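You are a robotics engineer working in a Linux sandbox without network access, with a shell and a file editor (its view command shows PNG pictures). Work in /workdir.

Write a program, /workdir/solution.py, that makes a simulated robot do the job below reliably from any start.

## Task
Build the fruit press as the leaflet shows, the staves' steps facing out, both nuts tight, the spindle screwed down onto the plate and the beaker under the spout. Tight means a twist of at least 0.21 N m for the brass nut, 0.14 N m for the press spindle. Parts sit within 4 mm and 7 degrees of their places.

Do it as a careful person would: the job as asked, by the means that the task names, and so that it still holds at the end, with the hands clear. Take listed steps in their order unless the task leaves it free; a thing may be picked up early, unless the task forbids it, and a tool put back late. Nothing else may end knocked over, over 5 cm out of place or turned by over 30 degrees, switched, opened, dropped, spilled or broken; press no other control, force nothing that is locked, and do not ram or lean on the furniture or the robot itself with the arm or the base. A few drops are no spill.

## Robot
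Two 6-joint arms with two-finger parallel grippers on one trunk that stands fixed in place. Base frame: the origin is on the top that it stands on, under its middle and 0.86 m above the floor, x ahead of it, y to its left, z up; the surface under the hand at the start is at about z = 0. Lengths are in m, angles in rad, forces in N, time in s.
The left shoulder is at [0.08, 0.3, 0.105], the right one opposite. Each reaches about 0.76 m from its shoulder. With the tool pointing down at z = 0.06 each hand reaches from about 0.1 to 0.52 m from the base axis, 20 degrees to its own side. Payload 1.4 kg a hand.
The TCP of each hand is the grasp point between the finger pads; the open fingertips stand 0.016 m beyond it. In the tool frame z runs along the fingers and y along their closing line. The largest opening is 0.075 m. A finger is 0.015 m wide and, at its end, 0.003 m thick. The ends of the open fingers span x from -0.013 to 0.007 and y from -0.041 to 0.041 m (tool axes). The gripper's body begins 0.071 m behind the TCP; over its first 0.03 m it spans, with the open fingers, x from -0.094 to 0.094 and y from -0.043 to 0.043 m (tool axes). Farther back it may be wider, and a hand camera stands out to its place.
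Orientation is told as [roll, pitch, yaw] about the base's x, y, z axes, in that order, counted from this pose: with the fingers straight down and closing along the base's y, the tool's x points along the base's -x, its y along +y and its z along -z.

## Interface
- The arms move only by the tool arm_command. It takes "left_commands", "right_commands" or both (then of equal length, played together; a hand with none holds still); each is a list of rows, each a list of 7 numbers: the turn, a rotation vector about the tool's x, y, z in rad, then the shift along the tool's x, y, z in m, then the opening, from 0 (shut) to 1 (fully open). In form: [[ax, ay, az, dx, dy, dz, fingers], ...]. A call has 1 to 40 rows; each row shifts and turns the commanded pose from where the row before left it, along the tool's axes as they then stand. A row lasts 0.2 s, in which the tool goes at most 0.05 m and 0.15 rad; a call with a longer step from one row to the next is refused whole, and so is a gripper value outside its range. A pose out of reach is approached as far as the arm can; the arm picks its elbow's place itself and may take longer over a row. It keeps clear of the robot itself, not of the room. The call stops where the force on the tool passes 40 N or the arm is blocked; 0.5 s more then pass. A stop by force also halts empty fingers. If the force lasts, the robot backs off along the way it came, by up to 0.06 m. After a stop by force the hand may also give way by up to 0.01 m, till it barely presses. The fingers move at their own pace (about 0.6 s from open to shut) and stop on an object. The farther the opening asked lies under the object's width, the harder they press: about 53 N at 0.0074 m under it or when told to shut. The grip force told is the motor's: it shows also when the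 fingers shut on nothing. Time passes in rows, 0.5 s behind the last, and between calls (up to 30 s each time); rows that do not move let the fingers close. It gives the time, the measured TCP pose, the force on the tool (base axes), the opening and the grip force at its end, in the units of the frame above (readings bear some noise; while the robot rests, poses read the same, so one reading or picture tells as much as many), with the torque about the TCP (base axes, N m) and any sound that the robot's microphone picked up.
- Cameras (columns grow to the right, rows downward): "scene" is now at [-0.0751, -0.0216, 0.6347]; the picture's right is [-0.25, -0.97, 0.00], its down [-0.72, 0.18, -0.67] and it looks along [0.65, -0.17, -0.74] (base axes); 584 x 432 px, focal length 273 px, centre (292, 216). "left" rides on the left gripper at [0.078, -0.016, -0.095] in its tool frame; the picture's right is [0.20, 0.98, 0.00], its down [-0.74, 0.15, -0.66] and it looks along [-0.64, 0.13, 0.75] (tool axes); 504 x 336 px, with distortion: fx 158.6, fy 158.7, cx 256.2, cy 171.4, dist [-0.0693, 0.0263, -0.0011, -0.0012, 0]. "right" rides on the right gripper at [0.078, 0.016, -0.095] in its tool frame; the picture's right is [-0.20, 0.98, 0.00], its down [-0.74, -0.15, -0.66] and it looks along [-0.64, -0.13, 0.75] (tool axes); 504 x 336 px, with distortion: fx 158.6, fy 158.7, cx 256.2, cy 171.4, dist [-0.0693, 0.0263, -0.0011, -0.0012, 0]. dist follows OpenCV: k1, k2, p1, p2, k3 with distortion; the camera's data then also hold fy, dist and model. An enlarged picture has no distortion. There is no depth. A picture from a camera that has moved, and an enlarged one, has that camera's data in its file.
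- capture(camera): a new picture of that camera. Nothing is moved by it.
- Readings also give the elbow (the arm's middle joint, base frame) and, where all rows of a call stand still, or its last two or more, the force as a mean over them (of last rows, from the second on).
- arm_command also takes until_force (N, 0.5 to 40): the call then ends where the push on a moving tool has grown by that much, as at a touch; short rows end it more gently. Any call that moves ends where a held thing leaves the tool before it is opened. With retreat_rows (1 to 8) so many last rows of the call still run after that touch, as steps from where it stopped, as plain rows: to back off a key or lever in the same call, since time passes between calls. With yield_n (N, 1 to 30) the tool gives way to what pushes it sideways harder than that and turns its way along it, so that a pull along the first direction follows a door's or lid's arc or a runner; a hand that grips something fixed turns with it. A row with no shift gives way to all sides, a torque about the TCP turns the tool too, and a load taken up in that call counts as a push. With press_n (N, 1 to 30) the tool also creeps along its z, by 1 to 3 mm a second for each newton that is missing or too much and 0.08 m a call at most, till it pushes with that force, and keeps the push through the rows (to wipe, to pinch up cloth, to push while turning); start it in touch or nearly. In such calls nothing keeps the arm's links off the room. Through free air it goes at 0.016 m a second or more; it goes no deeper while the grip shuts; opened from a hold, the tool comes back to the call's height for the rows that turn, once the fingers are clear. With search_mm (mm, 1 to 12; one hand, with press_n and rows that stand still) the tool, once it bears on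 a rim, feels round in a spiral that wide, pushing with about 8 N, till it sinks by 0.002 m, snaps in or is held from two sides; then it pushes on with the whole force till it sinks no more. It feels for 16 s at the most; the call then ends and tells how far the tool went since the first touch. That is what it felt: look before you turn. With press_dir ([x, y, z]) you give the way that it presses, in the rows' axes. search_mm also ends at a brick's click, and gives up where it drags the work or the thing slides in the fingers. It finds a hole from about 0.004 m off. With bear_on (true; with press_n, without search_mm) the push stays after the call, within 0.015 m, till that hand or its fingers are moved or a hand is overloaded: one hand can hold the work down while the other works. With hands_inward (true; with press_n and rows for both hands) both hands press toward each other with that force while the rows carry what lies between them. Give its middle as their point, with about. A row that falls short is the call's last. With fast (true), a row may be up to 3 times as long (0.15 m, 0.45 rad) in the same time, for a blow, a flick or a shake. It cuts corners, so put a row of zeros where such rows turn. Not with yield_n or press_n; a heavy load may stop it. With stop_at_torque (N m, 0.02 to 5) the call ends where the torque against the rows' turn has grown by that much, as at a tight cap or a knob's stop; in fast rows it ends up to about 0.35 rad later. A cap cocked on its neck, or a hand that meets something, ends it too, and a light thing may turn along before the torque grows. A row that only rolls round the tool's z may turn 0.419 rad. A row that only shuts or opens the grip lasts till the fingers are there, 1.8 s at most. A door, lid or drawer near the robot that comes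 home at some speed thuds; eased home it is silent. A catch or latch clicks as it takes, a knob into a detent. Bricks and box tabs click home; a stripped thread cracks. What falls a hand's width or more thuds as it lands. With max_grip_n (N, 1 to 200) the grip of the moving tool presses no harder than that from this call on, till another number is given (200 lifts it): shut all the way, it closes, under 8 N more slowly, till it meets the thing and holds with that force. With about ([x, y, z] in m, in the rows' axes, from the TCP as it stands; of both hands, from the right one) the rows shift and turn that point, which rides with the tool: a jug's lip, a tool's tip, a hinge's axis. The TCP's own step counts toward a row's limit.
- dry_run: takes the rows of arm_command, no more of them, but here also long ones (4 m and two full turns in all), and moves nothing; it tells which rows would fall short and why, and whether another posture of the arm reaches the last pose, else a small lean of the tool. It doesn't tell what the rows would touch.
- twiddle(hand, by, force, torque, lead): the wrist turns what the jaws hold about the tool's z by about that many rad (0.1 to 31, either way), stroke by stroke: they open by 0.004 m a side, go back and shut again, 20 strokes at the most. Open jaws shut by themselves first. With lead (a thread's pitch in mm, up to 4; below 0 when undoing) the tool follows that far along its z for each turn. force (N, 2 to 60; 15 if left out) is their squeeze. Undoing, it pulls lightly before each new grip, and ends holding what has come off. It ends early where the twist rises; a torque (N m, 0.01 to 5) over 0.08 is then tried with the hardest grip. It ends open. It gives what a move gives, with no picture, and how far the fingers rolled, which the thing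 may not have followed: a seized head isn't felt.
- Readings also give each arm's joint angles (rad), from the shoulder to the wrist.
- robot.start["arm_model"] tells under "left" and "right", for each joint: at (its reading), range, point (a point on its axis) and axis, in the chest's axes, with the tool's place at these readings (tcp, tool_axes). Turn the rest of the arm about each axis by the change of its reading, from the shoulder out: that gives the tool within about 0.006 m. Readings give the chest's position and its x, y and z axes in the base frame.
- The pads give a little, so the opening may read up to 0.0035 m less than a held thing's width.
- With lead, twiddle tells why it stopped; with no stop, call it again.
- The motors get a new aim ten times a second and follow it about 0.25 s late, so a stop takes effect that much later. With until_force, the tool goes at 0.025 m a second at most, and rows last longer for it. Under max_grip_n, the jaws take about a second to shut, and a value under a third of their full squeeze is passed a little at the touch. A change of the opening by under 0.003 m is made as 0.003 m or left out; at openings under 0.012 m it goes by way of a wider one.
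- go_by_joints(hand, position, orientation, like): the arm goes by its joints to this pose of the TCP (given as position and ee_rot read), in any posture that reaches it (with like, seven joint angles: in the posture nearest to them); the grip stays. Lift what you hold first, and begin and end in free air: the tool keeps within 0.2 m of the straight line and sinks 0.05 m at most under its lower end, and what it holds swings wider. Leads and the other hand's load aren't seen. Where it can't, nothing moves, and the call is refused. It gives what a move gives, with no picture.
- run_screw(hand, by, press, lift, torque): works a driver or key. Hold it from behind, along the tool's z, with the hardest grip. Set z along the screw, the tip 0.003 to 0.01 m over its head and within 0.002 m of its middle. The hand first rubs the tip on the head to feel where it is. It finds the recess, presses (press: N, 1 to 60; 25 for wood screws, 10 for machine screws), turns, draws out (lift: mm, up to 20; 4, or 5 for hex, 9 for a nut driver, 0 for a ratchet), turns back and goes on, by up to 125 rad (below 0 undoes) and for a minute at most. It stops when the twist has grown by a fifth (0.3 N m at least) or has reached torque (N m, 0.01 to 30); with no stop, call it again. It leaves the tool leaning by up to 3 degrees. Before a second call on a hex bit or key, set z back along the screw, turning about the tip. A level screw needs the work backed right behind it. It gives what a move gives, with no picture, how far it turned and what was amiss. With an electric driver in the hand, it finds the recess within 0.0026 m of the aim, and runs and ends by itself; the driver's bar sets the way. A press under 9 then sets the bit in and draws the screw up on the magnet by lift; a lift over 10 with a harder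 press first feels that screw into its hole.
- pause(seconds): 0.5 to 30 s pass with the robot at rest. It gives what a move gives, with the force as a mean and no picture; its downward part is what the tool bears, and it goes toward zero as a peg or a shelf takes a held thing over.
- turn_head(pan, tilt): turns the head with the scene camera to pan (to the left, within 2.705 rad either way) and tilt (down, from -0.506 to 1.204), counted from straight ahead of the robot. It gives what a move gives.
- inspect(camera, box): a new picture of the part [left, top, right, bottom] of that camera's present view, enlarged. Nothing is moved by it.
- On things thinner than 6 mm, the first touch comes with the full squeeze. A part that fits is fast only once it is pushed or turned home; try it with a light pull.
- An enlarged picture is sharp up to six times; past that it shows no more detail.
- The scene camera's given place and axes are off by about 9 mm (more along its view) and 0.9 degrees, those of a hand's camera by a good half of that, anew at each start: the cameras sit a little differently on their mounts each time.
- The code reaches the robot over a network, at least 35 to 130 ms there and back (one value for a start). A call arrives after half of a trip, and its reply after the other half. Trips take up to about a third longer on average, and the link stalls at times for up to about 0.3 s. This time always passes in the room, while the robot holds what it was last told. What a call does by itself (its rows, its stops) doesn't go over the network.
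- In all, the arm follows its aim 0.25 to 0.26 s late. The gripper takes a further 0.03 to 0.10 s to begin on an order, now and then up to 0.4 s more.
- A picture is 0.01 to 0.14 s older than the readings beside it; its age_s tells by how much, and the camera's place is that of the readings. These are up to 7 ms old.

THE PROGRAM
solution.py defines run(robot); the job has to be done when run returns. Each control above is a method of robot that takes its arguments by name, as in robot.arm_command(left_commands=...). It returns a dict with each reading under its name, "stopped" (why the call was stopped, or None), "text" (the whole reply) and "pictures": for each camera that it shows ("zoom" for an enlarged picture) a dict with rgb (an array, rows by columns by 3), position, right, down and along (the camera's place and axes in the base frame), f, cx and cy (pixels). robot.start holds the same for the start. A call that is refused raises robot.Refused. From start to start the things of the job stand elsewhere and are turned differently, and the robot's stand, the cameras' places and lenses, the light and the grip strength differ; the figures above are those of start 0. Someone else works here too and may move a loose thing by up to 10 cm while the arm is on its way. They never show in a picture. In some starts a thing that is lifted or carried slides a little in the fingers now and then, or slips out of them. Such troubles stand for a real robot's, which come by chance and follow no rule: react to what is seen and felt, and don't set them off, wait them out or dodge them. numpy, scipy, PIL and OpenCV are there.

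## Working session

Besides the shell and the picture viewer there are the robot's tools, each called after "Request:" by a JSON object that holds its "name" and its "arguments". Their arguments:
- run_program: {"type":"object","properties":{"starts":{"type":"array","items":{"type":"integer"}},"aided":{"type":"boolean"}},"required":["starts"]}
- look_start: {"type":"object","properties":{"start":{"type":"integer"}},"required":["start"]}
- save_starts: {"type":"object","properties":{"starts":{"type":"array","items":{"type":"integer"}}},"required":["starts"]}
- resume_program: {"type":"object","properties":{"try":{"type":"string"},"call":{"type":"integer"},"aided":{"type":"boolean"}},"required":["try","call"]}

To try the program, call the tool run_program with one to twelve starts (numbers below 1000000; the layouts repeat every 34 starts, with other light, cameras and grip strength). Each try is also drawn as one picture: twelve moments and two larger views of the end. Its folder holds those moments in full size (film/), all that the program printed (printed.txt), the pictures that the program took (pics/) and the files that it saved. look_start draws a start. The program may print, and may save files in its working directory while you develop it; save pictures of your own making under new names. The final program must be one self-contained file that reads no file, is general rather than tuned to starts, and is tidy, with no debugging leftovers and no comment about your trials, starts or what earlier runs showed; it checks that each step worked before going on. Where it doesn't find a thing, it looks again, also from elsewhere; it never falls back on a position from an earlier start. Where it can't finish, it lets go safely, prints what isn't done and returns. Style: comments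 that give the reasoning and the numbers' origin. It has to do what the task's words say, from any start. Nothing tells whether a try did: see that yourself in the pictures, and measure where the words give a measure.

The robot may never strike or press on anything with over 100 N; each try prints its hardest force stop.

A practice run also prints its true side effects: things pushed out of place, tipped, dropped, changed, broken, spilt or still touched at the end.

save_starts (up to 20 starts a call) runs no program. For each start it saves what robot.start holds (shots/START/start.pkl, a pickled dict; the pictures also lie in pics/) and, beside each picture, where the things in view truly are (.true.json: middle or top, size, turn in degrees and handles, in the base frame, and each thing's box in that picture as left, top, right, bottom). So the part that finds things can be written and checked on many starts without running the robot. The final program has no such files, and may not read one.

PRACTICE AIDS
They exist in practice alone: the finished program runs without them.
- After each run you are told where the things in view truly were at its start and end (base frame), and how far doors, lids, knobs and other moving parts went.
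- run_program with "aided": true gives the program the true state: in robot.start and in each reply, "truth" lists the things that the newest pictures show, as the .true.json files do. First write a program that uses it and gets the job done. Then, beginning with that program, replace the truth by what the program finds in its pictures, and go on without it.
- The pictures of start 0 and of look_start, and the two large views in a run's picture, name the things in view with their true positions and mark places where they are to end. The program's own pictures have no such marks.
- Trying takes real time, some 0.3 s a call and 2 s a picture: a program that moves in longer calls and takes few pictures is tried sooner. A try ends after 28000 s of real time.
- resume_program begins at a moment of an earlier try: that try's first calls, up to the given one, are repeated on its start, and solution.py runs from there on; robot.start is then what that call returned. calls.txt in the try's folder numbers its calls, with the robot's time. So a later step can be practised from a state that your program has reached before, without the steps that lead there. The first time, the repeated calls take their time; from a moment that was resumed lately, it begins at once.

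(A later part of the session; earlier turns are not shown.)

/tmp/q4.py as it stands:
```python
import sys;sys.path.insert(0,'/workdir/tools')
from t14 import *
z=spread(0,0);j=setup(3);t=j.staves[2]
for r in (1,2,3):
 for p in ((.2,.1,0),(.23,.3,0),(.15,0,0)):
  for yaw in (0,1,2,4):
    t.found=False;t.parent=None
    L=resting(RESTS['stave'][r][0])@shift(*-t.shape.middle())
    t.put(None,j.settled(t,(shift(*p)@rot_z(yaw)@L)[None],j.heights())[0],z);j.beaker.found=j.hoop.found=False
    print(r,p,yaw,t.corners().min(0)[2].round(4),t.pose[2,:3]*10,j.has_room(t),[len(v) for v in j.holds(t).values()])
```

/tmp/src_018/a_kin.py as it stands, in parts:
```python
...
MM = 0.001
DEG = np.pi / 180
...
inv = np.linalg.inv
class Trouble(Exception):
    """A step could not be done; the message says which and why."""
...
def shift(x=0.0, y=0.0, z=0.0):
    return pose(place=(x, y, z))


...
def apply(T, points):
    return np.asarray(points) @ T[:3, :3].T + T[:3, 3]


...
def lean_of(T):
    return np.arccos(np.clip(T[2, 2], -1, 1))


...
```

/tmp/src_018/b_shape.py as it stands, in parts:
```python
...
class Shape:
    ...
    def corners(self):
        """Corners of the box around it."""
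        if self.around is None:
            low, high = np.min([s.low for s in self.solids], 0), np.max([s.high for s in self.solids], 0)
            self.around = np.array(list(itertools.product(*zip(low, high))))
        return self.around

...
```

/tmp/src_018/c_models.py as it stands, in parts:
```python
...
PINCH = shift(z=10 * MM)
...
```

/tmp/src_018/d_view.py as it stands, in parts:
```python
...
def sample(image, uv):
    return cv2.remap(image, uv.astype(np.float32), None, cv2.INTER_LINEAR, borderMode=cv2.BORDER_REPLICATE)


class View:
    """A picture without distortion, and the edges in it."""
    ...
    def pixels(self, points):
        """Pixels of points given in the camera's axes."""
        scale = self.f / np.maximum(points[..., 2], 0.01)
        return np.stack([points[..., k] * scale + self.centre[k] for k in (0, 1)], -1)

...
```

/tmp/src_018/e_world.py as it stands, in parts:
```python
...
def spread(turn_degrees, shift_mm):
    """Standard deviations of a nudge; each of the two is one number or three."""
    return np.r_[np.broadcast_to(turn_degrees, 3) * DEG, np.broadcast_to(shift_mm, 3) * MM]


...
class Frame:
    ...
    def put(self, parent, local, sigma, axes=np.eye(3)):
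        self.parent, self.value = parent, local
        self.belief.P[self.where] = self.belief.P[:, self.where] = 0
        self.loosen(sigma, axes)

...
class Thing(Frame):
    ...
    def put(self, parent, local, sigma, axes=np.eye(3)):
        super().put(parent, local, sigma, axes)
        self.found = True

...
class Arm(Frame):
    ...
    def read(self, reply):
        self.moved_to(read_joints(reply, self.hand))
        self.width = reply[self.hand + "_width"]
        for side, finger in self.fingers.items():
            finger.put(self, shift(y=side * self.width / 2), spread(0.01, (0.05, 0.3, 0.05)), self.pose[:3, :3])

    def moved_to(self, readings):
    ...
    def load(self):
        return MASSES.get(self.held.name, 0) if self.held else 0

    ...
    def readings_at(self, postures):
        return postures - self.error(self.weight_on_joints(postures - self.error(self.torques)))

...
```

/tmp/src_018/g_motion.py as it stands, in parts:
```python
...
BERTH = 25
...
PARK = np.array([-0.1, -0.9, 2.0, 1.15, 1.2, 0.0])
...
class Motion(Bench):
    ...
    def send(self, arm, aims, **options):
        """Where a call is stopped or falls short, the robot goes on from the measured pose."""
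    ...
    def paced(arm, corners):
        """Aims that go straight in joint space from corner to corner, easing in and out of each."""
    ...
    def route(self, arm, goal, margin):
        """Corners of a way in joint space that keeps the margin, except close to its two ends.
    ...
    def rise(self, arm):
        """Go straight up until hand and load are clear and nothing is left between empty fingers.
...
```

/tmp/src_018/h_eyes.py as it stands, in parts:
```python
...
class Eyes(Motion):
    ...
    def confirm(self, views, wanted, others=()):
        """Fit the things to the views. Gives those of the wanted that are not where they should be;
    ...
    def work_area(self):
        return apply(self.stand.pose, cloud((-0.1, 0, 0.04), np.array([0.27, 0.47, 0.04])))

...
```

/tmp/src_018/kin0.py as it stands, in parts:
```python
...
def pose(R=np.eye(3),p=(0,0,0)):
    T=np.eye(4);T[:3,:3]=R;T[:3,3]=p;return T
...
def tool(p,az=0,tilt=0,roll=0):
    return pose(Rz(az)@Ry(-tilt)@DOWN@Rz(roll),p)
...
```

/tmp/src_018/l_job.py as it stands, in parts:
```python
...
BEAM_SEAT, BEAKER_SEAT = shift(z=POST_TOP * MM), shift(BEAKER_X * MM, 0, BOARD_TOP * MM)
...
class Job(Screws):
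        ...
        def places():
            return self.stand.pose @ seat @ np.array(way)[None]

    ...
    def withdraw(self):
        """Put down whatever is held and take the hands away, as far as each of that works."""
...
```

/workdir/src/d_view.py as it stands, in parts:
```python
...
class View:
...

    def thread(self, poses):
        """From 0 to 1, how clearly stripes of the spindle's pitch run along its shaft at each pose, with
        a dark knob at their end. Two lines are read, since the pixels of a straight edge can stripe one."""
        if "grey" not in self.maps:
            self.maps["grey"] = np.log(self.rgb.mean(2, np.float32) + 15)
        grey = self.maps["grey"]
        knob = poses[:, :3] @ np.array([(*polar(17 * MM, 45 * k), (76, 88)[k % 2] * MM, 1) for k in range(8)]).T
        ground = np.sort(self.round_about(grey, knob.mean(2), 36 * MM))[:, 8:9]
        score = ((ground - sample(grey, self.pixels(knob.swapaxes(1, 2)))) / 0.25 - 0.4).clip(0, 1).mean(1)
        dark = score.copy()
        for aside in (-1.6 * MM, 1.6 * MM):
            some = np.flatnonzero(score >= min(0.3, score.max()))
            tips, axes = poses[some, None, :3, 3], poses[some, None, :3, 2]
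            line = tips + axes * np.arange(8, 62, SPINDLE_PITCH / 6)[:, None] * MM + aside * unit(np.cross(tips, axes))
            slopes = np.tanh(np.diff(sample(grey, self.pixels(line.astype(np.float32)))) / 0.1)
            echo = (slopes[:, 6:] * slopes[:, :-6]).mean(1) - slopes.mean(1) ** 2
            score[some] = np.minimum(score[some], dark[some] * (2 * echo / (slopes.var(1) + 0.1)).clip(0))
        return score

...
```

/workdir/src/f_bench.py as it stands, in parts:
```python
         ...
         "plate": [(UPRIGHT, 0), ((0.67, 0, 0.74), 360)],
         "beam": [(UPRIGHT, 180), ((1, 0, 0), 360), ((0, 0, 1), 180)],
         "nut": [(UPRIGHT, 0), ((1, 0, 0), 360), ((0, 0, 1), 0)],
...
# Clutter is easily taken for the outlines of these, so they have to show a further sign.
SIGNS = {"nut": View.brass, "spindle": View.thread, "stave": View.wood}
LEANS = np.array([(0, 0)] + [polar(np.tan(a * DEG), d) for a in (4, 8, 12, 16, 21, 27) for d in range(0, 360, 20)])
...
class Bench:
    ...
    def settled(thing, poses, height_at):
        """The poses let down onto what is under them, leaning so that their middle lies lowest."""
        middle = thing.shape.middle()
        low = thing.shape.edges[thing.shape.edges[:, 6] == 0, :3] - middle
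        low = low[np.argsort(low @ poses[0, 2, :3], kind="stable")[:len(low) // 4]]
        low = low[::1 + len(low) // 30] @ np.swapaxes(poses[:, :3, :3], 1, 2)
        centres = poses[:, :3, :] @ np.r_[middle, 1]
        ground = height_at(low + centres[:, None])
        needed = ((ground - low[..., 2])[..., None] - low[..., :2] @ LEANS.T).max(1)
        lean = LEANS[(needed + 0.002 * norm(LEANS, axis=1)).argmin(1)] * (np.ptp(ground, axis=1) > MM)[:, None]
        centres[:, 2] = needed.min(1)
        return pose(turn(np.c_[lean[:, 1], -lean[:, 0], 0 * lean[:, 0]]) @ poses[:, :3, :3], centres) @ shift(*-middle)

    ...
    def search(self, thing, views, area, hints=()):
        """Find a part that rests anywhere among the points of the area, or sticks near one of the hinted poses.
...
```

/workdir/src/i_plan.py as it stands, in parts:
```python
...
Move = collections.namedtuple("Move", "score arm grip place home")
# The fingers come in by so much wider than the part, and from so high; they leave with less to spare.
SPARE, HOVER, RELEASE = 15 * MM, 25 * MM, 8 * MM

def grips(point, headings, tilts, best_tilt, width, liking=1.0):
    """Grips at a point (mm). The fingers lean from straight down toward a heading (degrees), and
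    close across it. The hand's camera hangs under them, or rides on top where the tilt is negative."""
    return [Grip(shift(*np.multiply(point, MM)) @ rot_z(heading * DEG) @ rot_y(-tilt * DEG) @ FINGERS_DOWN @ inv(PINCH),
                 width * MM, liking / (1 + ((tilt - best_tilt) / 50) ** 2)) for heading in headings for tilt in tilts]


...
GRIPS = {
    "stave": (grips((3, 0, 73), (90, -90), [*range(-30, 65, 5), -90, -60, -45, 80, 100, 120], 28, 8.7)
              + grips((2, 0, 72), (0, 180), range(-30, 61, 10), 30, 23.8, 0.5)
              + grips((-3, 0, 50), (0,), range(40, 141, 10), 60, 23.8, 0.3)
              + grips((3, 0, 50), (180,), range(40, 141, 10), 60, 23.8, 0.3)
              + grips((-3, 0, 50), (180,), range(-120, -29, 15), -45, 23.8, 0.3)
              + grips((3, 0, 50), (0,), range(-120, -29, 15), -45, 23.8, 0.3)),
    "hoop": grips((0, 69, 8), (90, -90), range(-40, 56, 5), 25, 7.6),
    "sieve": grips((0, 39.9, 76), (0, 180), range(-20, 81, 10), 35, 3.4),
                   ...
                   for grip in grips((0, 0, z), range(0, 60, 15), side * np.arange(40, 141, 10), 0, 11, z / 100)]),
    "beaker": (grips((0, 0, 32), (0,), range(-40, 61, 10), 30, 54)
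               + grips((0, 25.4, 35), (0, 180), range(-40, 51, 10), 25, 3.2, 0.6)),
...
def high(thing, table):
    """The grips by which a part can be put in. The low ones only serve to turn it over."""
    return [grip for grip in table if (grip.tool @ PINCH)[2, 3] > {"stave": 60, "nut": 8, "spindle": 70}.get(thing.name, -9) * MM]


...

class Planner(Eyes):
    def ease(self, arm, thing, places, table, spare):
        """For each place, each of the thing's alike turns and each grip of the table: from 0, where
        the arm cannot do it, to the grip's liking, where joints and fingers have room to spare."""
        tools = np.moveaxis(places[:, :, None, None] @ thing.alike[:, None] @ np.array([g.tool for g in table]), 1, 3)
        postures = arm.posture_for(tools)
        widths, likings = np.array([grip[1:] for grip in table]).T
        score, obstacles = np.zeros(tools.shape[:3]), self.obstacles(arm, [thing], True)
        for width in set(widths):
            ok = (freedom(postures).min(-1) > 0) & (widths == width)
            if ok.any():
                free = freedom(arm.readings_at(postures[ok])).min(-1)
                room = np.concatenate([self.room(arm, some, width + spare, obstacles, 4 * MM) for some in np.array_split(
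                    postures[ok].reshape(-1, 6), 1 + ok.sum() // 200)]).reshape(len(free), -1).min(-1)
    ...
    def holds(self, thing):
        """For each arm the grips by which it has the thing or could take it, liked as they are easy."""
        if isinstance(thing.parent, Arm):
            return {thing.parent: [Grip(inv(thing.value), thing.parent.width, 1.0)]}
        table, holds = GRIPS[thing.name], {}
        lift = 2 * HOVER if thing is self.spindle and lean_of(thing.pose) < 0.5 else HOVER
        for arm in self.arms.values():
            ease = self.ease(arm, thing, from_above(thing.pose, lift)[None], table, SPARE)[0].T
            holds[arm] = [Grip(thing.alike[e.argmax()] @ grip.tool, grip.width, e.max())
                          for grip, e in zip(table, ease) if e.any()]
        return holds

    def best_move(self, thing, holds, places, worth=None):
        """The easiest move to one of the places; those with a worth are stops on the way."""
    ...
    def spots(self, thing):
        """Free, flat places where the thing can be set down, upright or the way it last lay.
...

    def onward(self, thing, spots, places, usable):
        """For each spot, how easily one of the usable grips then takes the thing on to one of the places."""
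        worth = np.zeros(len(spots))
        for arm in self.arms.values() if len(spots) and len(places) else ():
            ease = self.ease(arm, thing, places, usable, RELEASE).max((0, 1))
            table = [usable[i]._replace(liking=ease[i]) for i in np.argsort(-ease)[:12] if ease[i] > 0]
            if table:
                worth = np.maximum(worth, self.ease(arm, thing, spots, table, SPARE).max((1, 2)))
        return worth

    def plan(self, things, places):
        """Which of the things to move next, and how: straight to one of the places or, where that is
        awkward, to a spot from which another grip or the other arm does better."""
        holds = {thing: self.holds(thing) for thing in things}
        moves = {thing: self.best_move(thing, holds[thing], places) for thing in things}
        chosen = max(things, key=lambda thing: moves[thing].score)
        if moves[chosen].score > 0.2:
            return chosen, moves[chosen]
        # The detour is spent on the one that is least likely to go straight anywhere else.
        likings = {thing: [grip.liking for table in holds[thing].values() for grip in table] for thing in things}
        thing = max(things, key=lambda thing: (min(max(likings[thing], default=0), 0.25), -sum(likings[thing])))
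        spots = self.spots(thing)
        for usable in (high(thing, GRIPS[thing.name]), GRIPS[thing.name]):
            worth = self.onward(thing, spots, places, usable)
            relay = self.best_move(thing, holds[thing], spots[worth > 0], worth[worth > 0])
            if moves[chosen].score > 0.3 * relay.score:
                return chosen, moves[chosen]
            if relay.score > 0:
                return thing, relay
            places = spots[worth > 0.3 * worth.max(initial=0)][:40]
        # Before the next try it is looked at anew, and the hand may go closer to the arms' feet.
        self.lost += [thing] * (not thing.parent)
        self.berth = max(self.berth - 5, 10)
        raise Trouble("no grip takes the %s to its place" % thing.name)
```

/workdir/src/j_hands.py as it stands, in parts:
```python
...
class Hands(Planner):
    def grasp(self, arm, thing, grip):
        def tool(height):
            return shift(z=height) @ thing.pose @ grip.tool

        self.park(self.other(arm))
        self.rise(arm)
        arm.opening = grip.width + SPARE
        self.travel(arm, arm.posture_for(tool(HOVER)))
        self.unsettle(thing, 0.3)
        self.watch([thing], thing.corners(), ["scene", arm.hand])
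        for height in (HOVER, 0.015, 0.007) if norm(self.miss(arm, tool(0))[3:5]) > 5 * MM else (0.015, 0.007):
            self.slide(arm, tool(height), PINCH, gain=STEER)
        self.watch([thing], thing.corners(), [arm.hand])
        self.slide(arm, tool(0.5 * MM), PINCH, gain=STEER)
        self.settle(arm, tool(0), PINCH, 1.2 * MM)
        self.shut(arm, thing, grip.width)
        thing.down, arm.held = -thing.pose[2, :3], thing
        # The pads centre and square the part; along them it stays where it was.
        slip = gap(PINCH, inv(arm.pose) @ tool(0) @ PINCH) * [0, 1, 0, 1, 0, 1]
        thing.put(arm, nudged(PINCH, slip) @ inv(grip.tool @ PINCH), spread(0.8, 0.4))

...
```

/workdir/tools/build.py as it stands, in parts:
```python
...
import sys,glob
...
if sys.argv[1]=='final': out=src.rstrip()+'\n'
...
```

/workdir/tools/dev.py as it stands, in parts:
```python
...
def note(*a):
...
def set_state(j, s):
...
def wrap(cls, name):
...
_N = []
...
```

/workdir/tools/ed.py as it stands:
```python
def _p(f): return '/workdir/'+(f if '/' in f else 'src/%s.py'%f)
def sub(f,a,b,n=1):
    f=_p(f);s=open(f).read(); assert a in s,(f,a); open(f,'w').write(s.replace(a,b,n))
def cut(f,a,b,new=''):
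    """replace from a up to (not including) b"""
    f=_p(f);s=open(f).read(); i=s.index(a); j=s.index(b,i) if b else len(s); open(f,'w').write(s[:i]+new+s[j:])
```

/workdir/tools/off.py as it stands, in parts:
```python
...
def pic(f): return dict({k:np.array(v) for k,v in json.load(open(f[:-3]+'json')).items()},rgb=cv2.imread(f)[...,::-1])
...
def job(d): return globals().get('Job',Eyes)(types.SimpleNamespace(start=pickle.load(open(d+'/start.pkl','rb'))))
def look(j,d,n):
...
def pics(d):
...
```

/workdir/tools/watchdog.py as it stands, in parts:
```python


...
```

```bash
cd /workdir && cat > /tmp/e3.py <<'E'
exec(open('tools/ed.py').read())
sub('f_bench','''        low = thing.shape.edges[thing.shape.edges[:, 6] == 0, :3] - middle
        low = low[np.argsort(low @ poses[0, 2, :3], kind="stable")[:len(low) // 4]]
        low = low[::1 + len(low) // 30] @ np.swapaxes(poses[:, :3, :3], 1, 2)
''','''        low = thing.shape.edges[thing.shape.edges[:, 6] == 0, :3] - middle
        heights = low @ poses[0, 2, :3]
        low = low[heights < heights.min() + min(0.3 * np.ptp(heights), 6 * MM)]
        low = low[::1 + len(low) // 40] @ np.swapaxes(poses[:, :3, :3], 1, 2)
''')
sub('i_plan','''# The fingers come in by so much wider than the part, and from so high; they leave with less to spare.
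SPARE, HOVER, RELEASE = 15 * MM, 25 * MM, 8 * MM''','''# The fingers come in by so much wider than the part, and from so high; they leave with less to spare.
SPARE, HOVER, RELEASE = 15 * MM, 25 * MM, 8 * MM''')
sub('i_plan','''class Planner(Eyes):
''','''class Planner(Eyes):
    def spare(self):
        """Where no grip is found, the fingers' room to spare shrinks along with the berth."""
        return SPARE * self.berth / BERTH

''')
sub('i_plan','table, SPARE)[0].T','table, self.spare())[0].T')
sub('j_hands','arm.opening = grip.width + SPARE','arm.opening = grip.width + self.spare()')
cut('i_plan','              + grips((-3, 0, 50), (0,), range(40, 141, 10)','    "hoop": grips','''              + [grip for side in (1, -1) for x, z, liking in ((3, 50, 0.3), (5, 58, 0.2), (5, 35, 0.15), (5, 18, 0.1))
                 for grip in grips((-side * x, 0, z), (90 - 90 * side,), range(40, 141, 10), 60, 23.8, liking)
                 + grips((-side * x, 0, z), (90 + 90 * side,), range(-120, -29, 15), -45, 23.8, liking)]
              + [grip for side in (1, -1) for z, liking in ((52, 0.3), (25, 0.1))
                 for grip in grips((0, -6 * side, z), (90 * side,), range(45, 136, 15), 60, 14.8, liking)
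                 + grips((0, -6 * side, z), (-90 * side,), range(-120, -29, 15), -45, 14.8, liking)]),
''')
E
python /tmp/e3.py; sed -n 84,92p src/c_models.py;  timeout 200 python /tmp/q4.py | awk '{printf "%s; ", $0} NR%2==0{print ""}' | sed 's/True//g; s/  */ /g'
```

```text
        s.line((*inner[k], 8), (*inner[k], STAVE_HEIGHT))
        s.line((*outer[k], 8), (*outer[k], STEP_HEIGHT))
        s.line((*step[k], STEP_HEIGHT), (*step[k], 75.4))
        s.line((*step[k], 75.4), (*top[k], STAVE_HEIGHT))
    return s


def hoop_shape():
    s = Shape()
1 (0.2, 0.1, 0) 0 -0.0027 [-9.6 1. 2.7] [35, 21]; 1 (0.2, 0.1, 0) 1 0.001 [-9.6 -2.4 1.5] [40, 6]; 
1 (0.2, 0.1, 0) 2 0.0025 [-9.3 -3.7 -0.3] [13, 9]; 1 (0.2, 0.1, 0) 4 -0.0003 [-9.6 2.1 -1.8] [45, 2]; 
1 (0.23, 0.3, 0) 0 -0.0007 [-9.3 0. 3.7] [11, 0]; 1 (0.23, 0.3, 0) 1 0.012 [-10. 0. 0.] [14, 0]; 
1 (0.23, 0.3, 0) 2 0.0047 [-9.3 -3.4 -1.6] [31, 0]; 1 (0.23, 0.3, 0) 4 0.012 [-10. 0. 0.] [11, 0]; 
1 (0.15, 0, 0) 0 -0.0 [-10. 0. 0.] [15, 15]; 1 (0.15, 0, 0) 1 -0.0 [-10. 0. 0.] [25, 26]; 
1 (0.15, 0, 0) 2 -0.0 [-10. 0. 0.] [19, 26]; 1 (0.15, 0, 0) 4 -0.0 [-10. 0. 0.] [40, 20]; 
2 (0.2, 0.1, 0) 0 -0.0048 [ 9.6 1. -2.7] [31, 18]; 2 (0.2, 0.1, 0) 1 -0.0004 [ 9.3 -3.7 -0.8] [40, 1]; 
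2 (0.2, 0.1, 0) 2 -0.0003 [ 8.7 -4.9 0.4] [12, 3]; 2 (0.2, 0.1, 0) 4 -0.0008 [9.6 2.1 1.8] [45, 3]; 
2 (0.23, 0.3, 0) 0 -0.0018 [ 9.3 0. -3.7] [4, 0]; 2 (0.23, 0.3, 0) 1 0.0114 [10. 0. 0.] [15, 0]; 
2 (0.23, 0.3, 0) 2 0.003 [ 9.3 -3.4 1.6] [38, 0]; 2 (0.23, 0.3, 0) 4 0.0089 [10. 0.5 0.5] [12, 0]; 
2 (0.15, 0, 0) 0 -0.0001 [10. 0. 0.] [16, 16]; 2 (0.15, 0, 0) 1 -0.0001 [10. 0. 0.] [33, 20]; 
2 (0.15, 0, 0) 2 -0.0001 [10. 0. 0.] [25, 16]; 2 (0.15, 0, 0) 4 -0.0001 [10. 0. 0.] [31, 27]; 
3 (0.2, 0.1, 0) 0 0.0061 [ 4.9 -8.7 0. ] [13, 4]; 3 (0.2, 0.1, 0) 1 -0.0002 [ 4.7 -8.7 -1.5] [9, 19]; 
3 (0.2, 0.1, 0) 2 0.0012 [-2. -9.6 -2. ] [20, 0]; 3 (0.2, 0.1, 0) 4 0.0032 [-4.8 -8.7 0.8] [9, 11]; 
3 (0.23, 0.3, 0) 0 0.012 [ 0. -10. 0.] [7, 0]; 3 (0.23, 0.3, 0) 1 0.0035 [ 1.5 -9.6 -2.4] [3, 0]; 
3 (0.23, 0.3, 0) 2 0.012 [ 0. -10. 0.] [2, 0]; 3 (0.23, 0.3, 0) 4 0.0019 [-2.4 -9.3 2.8] [7, 0]; 
3 (0.15, 0, 0) 0 -0.0 [ 0. -10. 0.] [12, 10]; 3 (0.15, 0, 0) 1 -0.0 [ 0. -10. 0.] [7, 15]; 
3 (0.15, 0, 0) 2 -0.0 [ 0. -10. 0.] [20, 3]; 3 (0.15, 0, 0) 4 -0.0 [ 0. -10. 0.] [13, 21]; 
```

```bash
cd /workdir/tools; export OMP_NUM_THREADS=1; timeout 500 python t45.py "[('stave',0,12),('stave',1,20),('beam',2,5)]" > /tmp/a.txt 2>&1 & timeout 500 python t45.py "[('stave',2,20),('stave',3,20),('beaker',1,8)]"; wait; cat /tmp/a.txt
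```

```text
stave 2 NO(318,217:3) NO(460,170:0) NO(396,-15:1) s17h84 NO(235,275:9) s13h98 s12h92 NO(437,233:1) s24h85 s5h90 NO(191,198:11) s9h67 s8h95 s6h70 NO(391,339:11) NO(307,-171:19) NO(469,392:0) s3h90 NO(404,151:1) NO(242,413:4) | 106
stave 3 NO(418,201:4) s5s54h97 s30h75 s13h48 s5s44h84 NO(378,111:1) NO(411,193:0) NO(227,170:1) s26h66 s18h68 NO(311,304:2) s12h61 s5h74 NO(236,-54:21) NO(505,194:0) NO(379,221:0) s26h57 s2s52h84 s21h71 NO(427,146:0) | 91
beaker 1 NO(235,247:0) NO(400,-23:0) h23 NO(256,115:0) h52 h29 h28 NO(284,321:0) | 101
stave 0 s68h72 s40h97 s73h88 s30h79 h68 s49h92 s60h78 s72h75 h58 h57 h65 h56 | 8
stave 1 NO(342,276:14) s15h93 NO(243,-17:48) NO(438,206:7) s15h97 NO(376,185:5) s11h83 NO(482,252:0) s21h96 s3h85 s10h85 s8s67h78 NO(141,-75:21) s11h79 s10h76 NO(454,107:0) s15h96 s20h84 s10h98 s9h97 | 87
beam 2 NO(236,-211:0) NO(447,-162:0) NO(310,-378:0) NO(413,-182:0) NO(223,40:0) | 24
```

```bash
cd /workdir && cat > /tmp/e4.py <<'E'
exec(open('tools/ed.py').read())
sub('f_bench',', ((0, 0, 1), 180)],','],')
sub('i_plan','grips((0, 0, 32), (0,), range(-40, 61, 10), 30, 54)','grips((0, 0, 32), (0,), [-120, -90, -70, *range(-60, 71, 10), 90, 120], 30, 54)')
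cut('i_plan','    def onward(self','    def plan(self','''    def onward(self, thing, spots, places, usable):
        """For each spot, how easily one of the usable grips then takes the thing on to one of the places.
        To save time, only the twelve best of the grips that suit a sample of the spots are tried on all."""
        worth = np.zeros(len(spots))
        for arm in self.arms.values() if len(spots) and len(places) else ():
            ease = self.ease(arm, thing, places, usable, RELEASE).max((0, 1))
            ease *= self.ease(arm, thing, spots[::10], usable, SPARE).any((0, 1)) + 0.01
            table = [usable[i]._replace(liking=ease[i]) for i in np.argsort(-ease)[:12] if ease[i] > 0]
            if table:
                worth = np.maximum(worth, self.ease(arm, thing, spots, table, SPARE).max((1, 2)))
        return worth

''')
cut('i_plan','        spots = self.spots(thing)\n        for usable','        # Before the next try','''        spots = self.spots(thing)
        worth = self.onward(thing, spots, places, high(thing, GRIPS[thing.name]))
        relay = self.best_move(thing, holds[thing], spots[worth > 0], worth[worth > 0])
        if moves[chosen].score > 0.3 * relay.score:
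            return chosen, moves[chosen]
        if not relay.score:
            # It takes two stops, as when a lying part has to be swung round before it can be stood up.
            near = spots[sum((self.ease(arm, thing, spots, table, SPARE).any((1, 2))
                              for arm, table in holds[thing].items() if table), 0 * worth) > 0]
            worth = self.onward(thing, near, spots[worth > 0.3 * worth.max(initial=0)][:40], GRIPS[thing.name])
            relay = self.best_move(thing, holds[thing], near[worth > 0], worth[worth > 0])
        if relay.score:
            return thing, relay
''')
E
python /tmp/e4.py; python - <<'E'
s=open('/workdir/src/i_plan.py').read()
a="""            ease = self.ease(arm, thing, places, usable, RELEASE).max((0, 1))
            ease *= self.ease(arm, thing, spots[::10], usable, SPARE).any((0, 1)) + 0.01
            table = [usable[i]._replace(liking=ease[i]) for i in np.argsort(-ease)[:12] if ease[i] > 0]
"""
b="""            ease = self.ease(arm, thing, places, usable, RELEASE).max((0, 1))
            suits = self.ease(arm, thing, spots[::10], usable, SPARE).any((0, 1))
            table = [usable[i]._replace(liking=ease[i]) for i in np.argsort(-ease * (suits + 0.01))[:12] if ease[i] > 0]
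"""
assert a in s;open('/workdir/src/i_plan.py','w').write(s.replace(a,b))
E
cd tools; export OMP_NUM_THREADS=1; timeout 500 python t45.py "[('stave',0,12),('stave',1,20),('nut',1,6)]" > /tmp/a.txt 2>&1 & timeout 500 python t45.py "[('stave',2,20),('stave',3,20),('beaker',1,8)]"; wait; cat /tmp/a.txt
```

```text
stave 2 s2s17h94 NO(460,170:0) s2s8h89 s17h84 s1s14h83 s13h98 s12h92 s1s9h76 s24h85 s5h90 s3s14h84 s9h67 s8h95 s6h70 s2s14h83 s2s13h65 NO(469,392:0) s1s12h90 s1s6h70 s2s18h97 | 81
stave 3 NO(418,201:4) s2s14h94 s30h75 s13h48 s5s44h84 s3s7h87 NO(411,193:0) s3s5h74 s26h66 s18h68 s1s18h67 s12h61 s5h74 s2s33h89 NO(505,194:0) NO(379,221:0) s26h57 s2s52h84 s21h71 NO(427,146:0) | 60
beaker 1 s17h40 s5h51 h23 s13h68 h52 h29 h28 s4h44 | 23
stave 0 s68h72 s40h97 s73h88 s30h79 h68 s49h92 s60h78 s72h75 h58 h57 h65 h56 | 10
stave 1 s1s13h94 s15h93 s3s17h83 s2s11h96 s15h97 NO(376,185:5) s11h83 NO(482,252:0) s21h96 s3h85 s10h85 s8s67h78 s1s1s64h77 s3s15h84 s2s10h82 NO(454,107:0) s15h96 s20h84 s10h98 s9h97 | 75
nut 1 s19h90 h17 s23h80 s25h82 h30 s33h90 | 23
```

```bash
cd /workdir && cat > /tmp/q5.py <<'E'
exec(open('/workdir/tools/off.py').read())
L=np.array([[(x,y,z) for y in (-80,-55,-30,30,55,80)] for x,z in ((-13,7),(13,7),(0,17),(0,1))])*MM
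for d in sorted(glob.glob('runs/018_start*')+glob.glob('runs/015_start*')):
    j=job(d);N=[int(l.split()[0]) for l in open(d+'/log.txt') if ' look sr  beam' in l or ' look sl  beam' in l][:1]
    for n in N:
        V,w,o=look(j,d,n);j.confirm(V,w,o);s=d[5:]
        for v in V:
            r,g,b=np.moveaxis(np.log(cv2.GaussianBlur(np.float32(v.rgb),(0,0),1.2)+8),2,0);e=2*g-r-b
            im=np.dstack([e-np.median(e),g-r,g-b]);T=inv(v.camera.pose)@j.beam.pose
            S=np.median(sample(im,v.pixels(apply(T,L))),axis=1);k=S[:,0].argmax()
            M=np.median(sample(im,v.pixels(apply(T,L[:1]+[-.03,0,-.017]))),axis=1)[0]
            s+=' | %4d%4d%4d mat%4d%4d%4d'%(*S[k]*100,*M*100)
        print(s)
E
OMP_NUM_THREADS=1 timeout 300 python /tmp/q5.py
```

```text
015_start11 |   86  65  27 mat   1  15  -5 |   75  64  19 mat   0  16  -8
015_start12 |   80  70  19 mat   1  24 -12 |   38  21  20 mat -14  17 -12
015_start15 |   78  62  23 mat  -2 -15  21 |   69  58  21 mat  70  58  21
015_start16 |   87  75  20 mat   5  23  -9 |   45  14  28 mat  27  23  21
015_start17 |   80  68  19 mat   3  25 -14 |   74  66  19 mat  -2  23 -12
015_start18 |   80  69  19 mat   2  19  -9 |   54  19  23 mat  19  28   3
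015_start19 |   80  78  12 mat   0  18  -8 |   67  69  10 mat   1  25 -10
015_start2 |   82  65  23 mat   2  17  -7 |   41   6  27 mat  23  19  18
015_start35 |   79  59  26 mat   2  16  -7 |   63  27  28 mat  -1  13  -5
018_start12 |   80  70  19 mat   1  24 -12 |   10  -7  42 mat -37  16 -12
018_start15 |   80  63  24 mat  -3 -12  17 |   65  56  21 mat  43  27  26
018_start17 |   79  67  18 mat   2  24 -14 |   74  66  19 mat  -1  23 -11
018_start19 |   80  79  12 mat   0  19  -8 |   65  67  10 mat   1  25 -10
018_start20 |   83  65  22 mat   1  17 -13 |   54  29  20 mat  -2  21 -13
018_start21 |   72  39  39 mat   3   8   2 |   67  46  31 mat   0  17  -6
018_start36 |   76  62  14 mat   3  15 -12 |   41  13  17 mat  19  14  14
018_start37 |   76  65  19 mat   2  19  -7 |   50  30  25 mat   2  31  -8
018_start7 |   77  65  20 mat   0  18  -9 |   40   7  36 mat  30  21  28
018_start8 |   81  64  22 mat   2  14  -6 |   39  13  26 mat  18  17  15
```

```bash
cd /workdir && grep -H "left the tool" runs/0*_start*/log.txt | grep -v TROUBLE | sed 's/runs.//; s/.log.txt//; s/lead.*stopped in/ /; s/(.*//' | tr -s ' ' | cut -c1-120; for a in 012_start1:328 012_start10:1048 012_start12:594 012_start6:505 012_start6:715 014_start1:1251 014_start1:1324 014_start7:1642 018_start17:921 018_start21:1194 018_start37:762; do awk -v n=${a#*:} '$1<=n && $3=="PLAN"{s=$4} END{printf "%s ", s}' runs/${a%:*}/log.txt; done; cat src/k_screws.py; tail -25 tools/dev.py
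```

```text
012_start1:328 375/565/60 r run_down<put_in 20 {'stop_at_torque': 0.15} at [ 1.1 -93.8 226.9] row 15 
012_start10:1048 1139/1567/189 r travel<set_down 30 at [ 34.1 -166.8 294.7] row 13 
012_start12:594 876/1321/78 l travel<set_down 42 at [ 13. -129.5 272.2] row 14 
012_start6:505 656/945/84 r slide<_ 3 at [ -21. -395.8 66. ] row 3 
012_start6:715 1020/1479/115 l slide<_ 3 at [ 53.3 -20.4 274. ] row 3 
014_start1:1251 1520/2954/97 r travel<install 22 at [ -30.3 -153.3 101.5] row 6 
014_start1:1324 1596/3110/112 r travel<set_down 24 at [ 1.6 -187.3 136.8] row 19 
014_start7:1642 1813/4534/128 r sink<_ 22 at [ 19.8 22.7 114.8] row 14 
018_start17:921 932/1376/93 r slide<_ 1 at [-146.7 -293.6 16.6] row 1 
018_start21:1194 1389/2146/99 l pick<<lambda> 4 at [ 18.5 -279.8 33.1] row 4 
018_start37:762 800/1102/72 r travel<advance 26 at [ -5.4 177.4 317.8] row 11 
018_start37:985 1029/1431/95 r travel<advance 37 at [ 110. -255.3 204. ] row 6 
nut spindle spindle spindle spindle spindle spindle sieve nut nut hoop # ---------------------------------------------------------------- screwing

# A thread's pitch, and the height over its seat at which a part first meets it.
Thread = collections.namedtuple("Thread", "pitch length")
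THREADS = {"nut": Thread(NUT_PITCH * MM, (STUD_TOP - POST_TOP - BEAM_HEIGHT) * MM),
           "spindle": Thread(SPINDLE_PITCH * MM, (POST_TOP + BUSH_HEIGHT - PLATE_TOP) * MM)}
# In N m. The task asks for 0.21 and 0.14; friction in the joints can add 0.3 to what the motors tell.
TWIST = 0.55
FIRST_STROKE = 80 * DEG
# So light a grip slips when the part comes home in mid stroke, before the stand is dragged round.
RUNNING_GRIP = 10


class Screws(Hands):
    def arc(self, arm, tool, start, end, pace=0.135):
        """Aims that take the tool from one angle of a stroke toward another, easing in and out."""
        share = np.cumsum([0.3, 0.65] + [1] * int(abs(end - start) / pace) + [0.6, 0.2])
        return self.guided(arm, [tool(start + (end - start) * s) for s in share / share[-1]])

    def start_thread(self, arm, goal):
        """Set the held part on its thread and turn it until it holds against a pull of some 4 N."""
        thing, tip = arm.held, np.eye(4)
        mouth = shift(z=THREADS[thing.name].length) @ goal

        def tool(height, angle=0.0):
            return self.stand.pose @ shift(z=height) @ mouth @ rot_z(-angle) @ inv(thing.value)

        def progress():
            arm.strain(2)
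            self.watch_joint(arm, tip, 0.4)
            T = inv(self.stand.pose @ mouth) @ thing.pose
            return T[2, 3], -yaw_of(T)

        def push(by):
            self.send(arm, between(arm.aim, shift(z=-by) @ arm.aim, 3 * MM))

        self.watch_joint(arm, tip, 1)
        for attempt in range(5):
            self.line_up(arm, tool, tip, 0.5 * MM, attempt)
            for _ in range(2):
                push(7 * MM)
                rest, _ = progress()
            with contextlib.suppress(Stopped):
                self.send(arm, self.arc(arm, lambda a: tool(rest - 7 * MM, a), 0, FIRST_STROKE, 0.07), stop_at_torque=0.3)
            self.unsettle(self.stand, 0.2)
            before, _ = progress()
            push(arm.lead()[5] - 14 * MM)
            after, angle = progress()
            if after < min(before + 3 * MM, 0):
                push(14 * MM)
                return
            self.send(arm, self.arc(arm, lambda a: tool(0.012, a), angle, 0))
        raise Trouble("the %s does not catch its thread" % thing.name)

    def longest_stroke(self, thing, axis):
        """The arm and the grip that turn the part farthest in one go, all the way down, and how far.
        Steep grips are preferred, since the hand's camera sees over the beam from them."""
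        way, step = self.stand.pose @ np.array([shift(z=(thing.value - axis)[2, 3] + 0.012) @ axis, axis]), 5 * DEG
        table = [g._replace(liking=1) for g in high(thing, GRIPS[thing.name])
                 if abs(g.tool[1, 2]) < 0.01 and g.tool[0, 2] > 0.3 and g.tool[2, 2] < -0.1]
        steepness, best = np.array([1 - g.tool[2, 2] for g in table]), (0,)
        for arm in self.arms.values():
            ease = self.ease(arm, thing, way @ rot_z(np.arange(72 // len(thing.alike)) * step)[:, None], table, SPARE)
            runs = [np.zeros(len(table))]
            for row in np.tile(ease.swapaxes(0, 1).reshape(72, -1), (2, 1)):
                runs.append((runs[-1] + 1) * (row > 0.3))
            spans = (np.array(runs[1:]) - 1) * step
            k, g = np.unravel_index((spans * steepness).argmax(), spans.shape)
            if spans[k, g] * steepness[g] > best[0]:
                best = spans[k, g] * steepness[g], arm, table[g]._replace(tool=rot_z(k * step) @ table[g].tool), spans[k, g]
        if not best[0]:
            raise Trouble("no hand can turn the %s" % thing.name)
        return best[1:]

    def tighten(self, arm, thing, span):
        """Turn on in small steps, by span at most; True once the twist is reached."""
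        reached = 0
        while span > 0 and reached < 2:
            lever = (arm.pose - thing.pose)[:3, 3]
            twist = (self.reply[arm.hand + "_wrist_torque"] + np.cross(lever, self.reply[arm.hand + "_force"]))[2]
            reached = (reached + 1) * (twist > TWIST)
            step = np.interp(twist, (0.2, TWIST), (0.03, 0.01)) * (not reached)
            self.slide(arm, thing.pose @ rot_z(-step) @ inv(thing.pose) @ arm.pose, PINCH)
            span -= max(step, 0.008)
        return reached == 2

    def screw_down(self, thing, seat):
        """Turn a started part stroke by stroke until it is home and tight."""
        pitch, snug = THREADS[thing.name].pitch, False
        arm, grip, span = self.longest_stroke(thing, seat)
        wide, lead = grip.width + SPARE + 4 * MM, pitch / (2 * np.pi)

        def height():
            return (thing.value - seat)[2, 3]

        def tool(angle):
            return self.stand.pose @ seat @ shift(z=max(height() - lead * angle, 0)) @ rot_z(-angle) @ grip.tool

        def look():
            self.unsettle(self.stand, 0.15)
            thing.loosen(spread((0.2, 0.2, 20), (0.1, 0.1, pitch / MM / 3)))
            self.watch([self.stand, thing], cloud(thing.corners().mean(0) - 0.04 * UP, 0.07), ["scene", arm.hand])

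        upright = seat @ shift(z=height()) @ rot_z(yaw_of(thing.value))
        thing.put(self.stand, upright, spread((0.4, 0.4, 5), (0.4, 0.4, 0.7)))
        self.park(self.other(arm))
        self.rise(arm)
        arm.opening = wide
        self.travel(arm, arm.posture_for(shift(z=0.012) @ tool(0)))
        strokes = int(1.2 * (max(height(), 0) + 2 * MM) / (lead * span)) + 2
        for stroke in range(strokes + 4):
            if stroke % 3 == 0 or snug:
                look()
            self.settle(arm, tool(0), PINCH, 2 * MM)
            tight = False
            if snug or stroke >= strokes:
                self.shut(arm, thing, grip.width)
                tight, snug = self.tighten(arm, thing, min(span, 1.2)), False
            else:
                self.shut(arm, thing, grip.width, RUNNING_GRIP)
                try:
                    self.send(arm, self.arc(arm, tool, 0, span), stop_at_torque=0.15)
                except Stopped as stop:
                    snug = "torque" in str(stop)
            angle = wrapped(yaw_of(grip.tool @ inv(arm.pose) @ self.stand.pose @ seat) - 1) + 1
            thing.value = shift(z=-np.clip(height() + MM, 0, lead * angle)) @ thing.value @ rot_z(-angle)
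            self.send(arm, [wide] + ([] if tight else self.arc(arm, lambda a: shift(z=lead * a) @ tool(a), angle, 0)))
            if tight:
                arm.strain(3)
                self.rise(arm)
                look()
                if height() > 2.5 * MM:
                    raise Trouble("the %s binds before it is home" % thing.name)
                return
        raise Trouble("the %s does not come tight" % thing.name)


        rec.append('%.1f:%.2f' % (-yaw_of(arm.pose @ inv(T0)) / DEG, (R[h + '_wrist_torque'] + np.cross((arm.pose - thing.pose)[:3, 3], R[h + '_force']))[2]))
    self.slide = spy
    try: return old(self, arm, thing, span)
    finally: del self.slide; note('TIGHTEN', thing.name, *rec); print('T' + rec[-1] if rec else '', end=' ')
@wrap(Screws, 'longest_stroke')
def _(old, self, *a):
    r = old(self, *a); note('STROKE', r[0].hand, r[2] / DEG, np.arccos(-r[1].tool[2, 2]) / DEG); return r
@wrap(Bench, 'search')
def _(old, self, t, views, *a):
    r = old(self, t, views, *a)
    if _J: note('SEARCH', t.name, len(views), '%.2f' % r, t.pose[:3, 3] * 1e3, 'lean %.0f' % (lean_of(t.pose) / DEG))
    return r
@wrap(Job, '__init__')
def _(old, self, robot):
    now = robot.start
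    if RESUME and now['time'] > 1: robot.start = _pk.load(open(_o.path.dirname(RESUME) + '/start.pkl', 'rb'))
    old(self, robot); _pk.dump(robot.start, open('start.pkl', 'wb')); _J[:] = [self]
    if RESUME and now['time'] > 1:
        s = _pk.load(open(RESUME, 'rb')); set_state(self, s); robot.calls = s['calls']; self.take_in(now); self.prepare = lambda: None
@wrap(Job, 'prepare')
def _(old, self): old(self); mark('prepared')
@wrap(Screws, 'screw_down')
def _(old, self, t, seat):
    if t not in self.tight: old(self, t, seat)
_count(Job, 'take_again', 'A')
```

```bash
cd /workdir && cat > /tmp/e5.py <<'E'
exec(open('tools/ed.py').read())
sub('d_view','''    def thread(self, poses):''','''    def paint(self, poses):
        """From 0 to 1, along how much of a beam at each pose its green shows, on the face that shows it best:
        the others may mirror a lamp. The paint's excess of green is 0.3 to 0.9, that of mats and wood 0.1."""
        faces = MM * np.array([(x, y, z) for x, z in ((-13, 7), (13, 7), (0, 1), (0, 17))
                               for y in (-102, -75, -50, -25, 25, 50, 75, 102)])
        colours = sample(self.smooth, self.pixels(faces @ poses[:, :3, :3].swapaxes(1, 2) + poses[:, None, :3, 3]))
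        r, g, b = np.moveaxis(np.log(colours + 8), 2, 0)
        return ((2 * g - r - b > 0.25) & (g > r)).reshape(len(poses), 4, -1).mean(2).max(1)

    def thread(self, poses):''')
sub('f_bench','"stave": View.wood}','"stave": View.wood, "beam": View.paint}')
E
python /tmp/e5.py; cat > /tmp/q6.py <<'E'
exec(open('/workdir/tools/off.py').read())
d='runs/018_start37';j=job(d);set_state(j,pickle.load(open(d+'/trouble_1011.pkl','rb')))
for a in j.arms.values(): a.moved_to(a.readings_at(PARK))
V=[View(pic(pics(d)[c]),j.head) for c in range(990,1005)];t=time.time()
print(j.search(j.beam,V,j.work_area()),j.beam.corners().mean(0)*1e3,lean_of(j.beam.pose)/DEG,time.time()-t)
j.berth=25
for _ in range(3):
    m=j.plan([j.beam],j.stand.pose@BEAM_SEAT@np.array([shift(z=.0456),np.eye(4)])[None])[1];print(m.score,m.home,m.grip.width,m.arm.hand,m.grip.tool[:3,2],(m.grip.tool@PINCH)[:3,3]*1e3)
    if m.home: break
    j.beam.put(None,m.place[-1],spread(0,0))
E
OMP_NUM_THREADS=1 timeout 300 python /tmp/q6.py; tools/lg 018 17 908 923 170; tools/lg 018 21 1182 1196 170; tools/lg 018 20 426 436 170;  tools/lg 018 20 1572 1582 170; tools/lg 018 20 1758 1768 170
```

```text
0.74401622559053 [ 482.2 -319.5   14.1] 91.32027187388428 8.497448205947876
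908 anchor l [-0. -0. -0. -0. -0. 0.] 
909 l travel<park 9 at [-179.1 110.1 247.5] F [-0.2 0.0 1.3] w 31.5 0.0 
910 anchor r [-0. 0. -0. -0. -0.1 -0.1] 
911 r travel<grasp 16 at [-142. -292.4 47.8] F [0.7 0.5 0.8] w 42.9 0.2 
912 look r nut 0.73/129 | 0.88 [ 0.3 -1.9 -0. 0.6 -0.4 0.5]
913 r slide 1 at [-142.4 -297. 38.8] F [0.3 0.9 0.8] w 42.9 0.1 
914 r slide 1 at [-141.9 -293.7 31.1] F [0.3 -0.1 1.4] w 42.9 0.1 
915 look r nut 0.70/123 | 0.89 0.95 [-0.2 -0.6 0. 0.4 0.1 0.1]
916 r slide 1 at [-141.8 -294. 23.2] F [0.5 -0.5 1.4] w 42.9 0.2 
917 r shut<grasp 1 {'max_grip_n': 200} at [-141.7 -294.1 23.1] F [-0.1 1.4 1.3] w 28.8 52.7 
918 r pick<<lambda> 4 at [-142.3 -295.1 35.2] F [0.5 0.3 -0.7] w 29.7 0.2 
919 look r MISSING nut 0.49/92 | [ 0. -0. 0. 0. 0. -0.]
920 look r nut 0.74/83 | 0.07 0.01 [ 0.9 0.2 -0. -4.4 0.7 -21.7]
920 PLAN nut 17 right score 0.90 home w 30 tilt 50 [ 3.7 -0.2 33.2]
921 TROUBLE the right arm was stopped: stopped in row 1 (right hand): the held thing left the tool; the commanded pose is now the measured one
921 r slide 1 at [-146.7 -293.6 16.6] F [0.3 0.4 -1.1] w 0.0 35.9 the right arm was stopped: stopped in row 1 (right hand): the held thing left the tool; the commanded po
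922 r recover<persist 2 at [-141.8 -293.6 49.9] F [0.3 0.0 -0.2] w 15.0 0.0 
1182 l slide 2 at [ 21.6 -280.9 35.1] F [-1.9 1.8 -0.2] w 43.2 0.2 
1183 l slide 1 at [ 22.7 -282.3 26.3] F [0.6 0.2 -0.2] w 43.2 0.1 
1184 look l nut 0.74/110 | 0.90 0.81 0.80 [-0.5 -0.4 -0. -0.2 -0.3 0.3]
1185 l slide 1 at [ 23.3 -282.9 23. ] F [1.4 -0.9 0.4] w 43.2 0.1 
1186 l slide 1 at [ 22.5 -282.4 21.1] F [3.6 -2.0 2.4] w 43.2 0.1 
1187 l slide 1 at [ 22.5 -282.4 21. ] F [2.2 0.6 2.8] w 43.2 0.1 
1188 l slide 1 at [ 22.5 -282.3 21. ] F [2.7 -1.6 1.9] w 43.2 0.7 
1189 l slide 1 at [ 22.5 -282.2 21.1] F [2.1 -1.8 0.6] w 43.2 0.1 
1190 l slide 1 at [ 22.5 -282.2 21.1] F [1.6 -1.6 0.2] w 43.2 0.2 
1191 l slide 1 at [ 21.4 -280.6 21.3] F [-0.6 0.5 -0.4] w 43.2 0.4 
1192 l slide 1 at [ 21.5 -280.7 21.2] F [1.5 -1.4 0.3] w 43.2 0.3 
1193 l shut<grasp 1 {'max_grip_n': 200} at [ 20.3 -280. 21.6] F [0.0 -1.0 0.4] w 28.8 56.3 
1194 TROUBLE the left arm was stopped: stopped in row 4 (left hand): the held thing left the tool; the commanded pose is now the measured one
1194 l pick<<lambda> 4 at [ 18.5 -279.8 33.1] F [-2.0 1.1 -1.0] w 0.0 41.6 the left arm was stopped: stopped in row 4 (left hand): the held thing left the tool; the comma
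1195 l recover<persist 2 at [ 18.9 -279.5 43.4] F [0.5 -0.6 0.6] w 15.2 0.2 
426 l slide 1 at [ 99.7 371.6 85.7] F [0.8 -0.4 0.5] w 23.7 0.1 
427 l slide 1 at [ 98.9 371.6 82.5] F [0.8 -0.1 0.0] w 23.7 0.1 
428 l slide 1 at [ 96.9 371.2 81.4] F [-2.8 0.6 -0.1] w 23.7 0.1 
429 l slide 1 at [100.4 371.3 82.3] F [-3.8 0.5 -0.9] w 23.7 0.1 
430 l slide 1 at [ 99.6 371.1 82.3] F [-0.8 -0.4 0.2] w 23.7 0.1 
431 l slide 1 at [ 99. 370. 82.3] F [-1.2 1.2 -0.7] w 23.7 0.1 
432 l slide 1 at [ 99.2 370.1 82.4] F [-0.3 -0.4 -0.4] w 23.7 0.1 
433 l slide 1 at [100.7 369.1 81.4] F [3.0 -0.7 0.1] w 23.7 0.1 
434 l shut<grasp 1 {'max_grip_n': 200} at [ 98.2 369. 81.2] F [-0.4 -0.3 1.3] w 13.7 58.1 
434 TROUBLE the fingers missed the stave
435 l recover<persist 2 at [ 99.8 369.1 81.4] F [0.7 -0.1 0.9] w 28.6 0.1 
436 l slide 5 at [101.1 368.4 149.1] F [-3.0 0.5 -2.2] w 28.6 0.1 
1572 r sink 2 at [ -86.2 -192. 16.9] F [-1.3 0.1 0.7] w 45.7 58.0 
1572 SINK [-3. 2.] behind 1.6
1573 r sink 2 at [ -85.5 -191.7 15.6] F [-0.4 -0.5 1.7] w 45.7 58.2 
1573 SINK [-3. 2.] behind 2.1
1574 r sink 2 at [ -82.5 -189.3 14.9] F [-0.9 -0.6 3.3] w 45.7 58.0 
1574 SINK [-3. 2.] behind 2.8
1575 r let_go<set_down 2 at [ -7.1 -217.7 34.2] F [0.7 0.5 1.5] w 61.6 0.1 
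1576 r slide 5 at [ -9.7 -220.6 78.3] F [-1.3 0.2 -2.0] w 61.6 0.1 
1578 look sr MISSING spindle 0.44/209 | [ 0. 0. 0. 0. 0. -0.]
1580 look sr MISSING spindle 0.08/158 | [-0. 0. 0. 0. 0. 0.]
1580 TROUBLE the spindle is not where it should be
1582 anchor r [-0. 0. -0.1 -0.1 -0.2 -0.1] 
1759 look sl stand 0.80/474 spindle 0.69/106 | 0.69 0.41 0.40 0.62 0.09 0.56 0.49 0.64 0.74 0.29 0.75 [ 0.1 -0.1 -0.1 1.2 0.5 0.3] [ 0.1 -0.3 -3.3 0.9 0.2 0.5]
1760 PLAN beaker 14 left score 0.85 home w 54 tilt 40 [ 0. 0. 32.]
1761 anchor l [-0. -0. -0. -0.3 0.4 0. ] 
1762 l travel<grasp 20 at [-91.1 177.8 66.3] F [-1.4 0.4 -0.1] w 68.8 0.2 
1764 look sl MISSING beaker 0.12/260 | [ 0. 0. 0. -0. 0. -0.]
1766 look sl MISSING beaker 0.14/199 | [-0. 0. 0. 0. 0. 0.]
1766 TROUBLE the beaker is not where it should be
1767 l slide 1 at [-95. 179.1 70.6] F [-0.3 0.0 -0.7] w 68.8 0.1 Traceback (most recent call last):
  File "/tmp/q6.py", line 8, in <module>
    m=j.plan([j.beam],j.stand.pose@BEAM_SEAT@np.array([shift(z=.0456),np.eye(4)])[None])[1];print(m.score,m.home,m.grip.width,m.arm.hand,m.grip.tool[:3,2],(m.grip.tool@PINCH)[:3,3]*1e3)
      ~~~~~~^^^^^^^^^^^^^^^^^^^^^^^^^^^^^^^^^^^^^^^^^^^^^^^^^^^^^^^^^^^^^^^^^^^^^^^^^^^^
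  File "/workdir/src/i_plan.py", line 169, in plan
    raise Trouble("no grip takes the %s to its place" % thing.name)
Trouble: no grip takes the beam to its place
```

```bash
cd /workdir && cat > exp/drop.py <<'E'

_R = np.random.default_rng(); _V = [0]
@wrap(Motion, 'travel')
def _(old, self, arm, posture, margin=0.018):
    if arm.held and _V[0] and not np.isnan(posture).any():
        _V[0] = 0; self.rise(arm); aims = self.paced(arm, self.route(arm, posture, margin))
        self.send(arm, aims[:1 + int(_R.uniform(0.05, 0.75) * len(aims))]); w = arm.width
        note('DROP', arm.held.name, (inv(self.stand.pose) @ arm.held.pose)[:3, 3] * 1e3); _N.append('v')
        with contextlib.suppress(Trouble): self.send(arm, [w + 0.008, w + 0.008, w + 0.008])
        self.send(arm, [0.0]); raise Trouble('dropped')
    return old(self, arm, posture, margin)
@wrap(Job, 'install')
def _(old, self, things, seat, *a):
    n = things[0].name; _V[0] = n != 'sieve' and (n != 'stave' or len(self.seats) in (2, 7))
    try: return old(self, things, seat, *a)
    except Trouble as e:
        print('FAIL', ''.join(_N), e, end='; '); note('FAIL', e); self.withdraw(); self.lost = []
        return things[0]
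@wrap(Screws, 'screw_down')
def _(old, self, t, seat): pass
@wrap(Job, 'check')
def _(old, self): pass
E
python tools/build.py exp/drop.py 4500 && OMP_NUM_THREADS=1 timeout 100 python tools/mock.py 1 | tail -3 | cut -c1-300; tail -3 /tmp/mock/log.txt | cut -c1-200
```

```text
1018 755/97/97      miss [-0.   0.   0.1  0.2  0.2  0. ]
1021 755/97/98 SEAT nut [-0.  -0.  90.  -0.  -0.1  7.8]
1022 755/97/98 MARK nut [398, 242]
```

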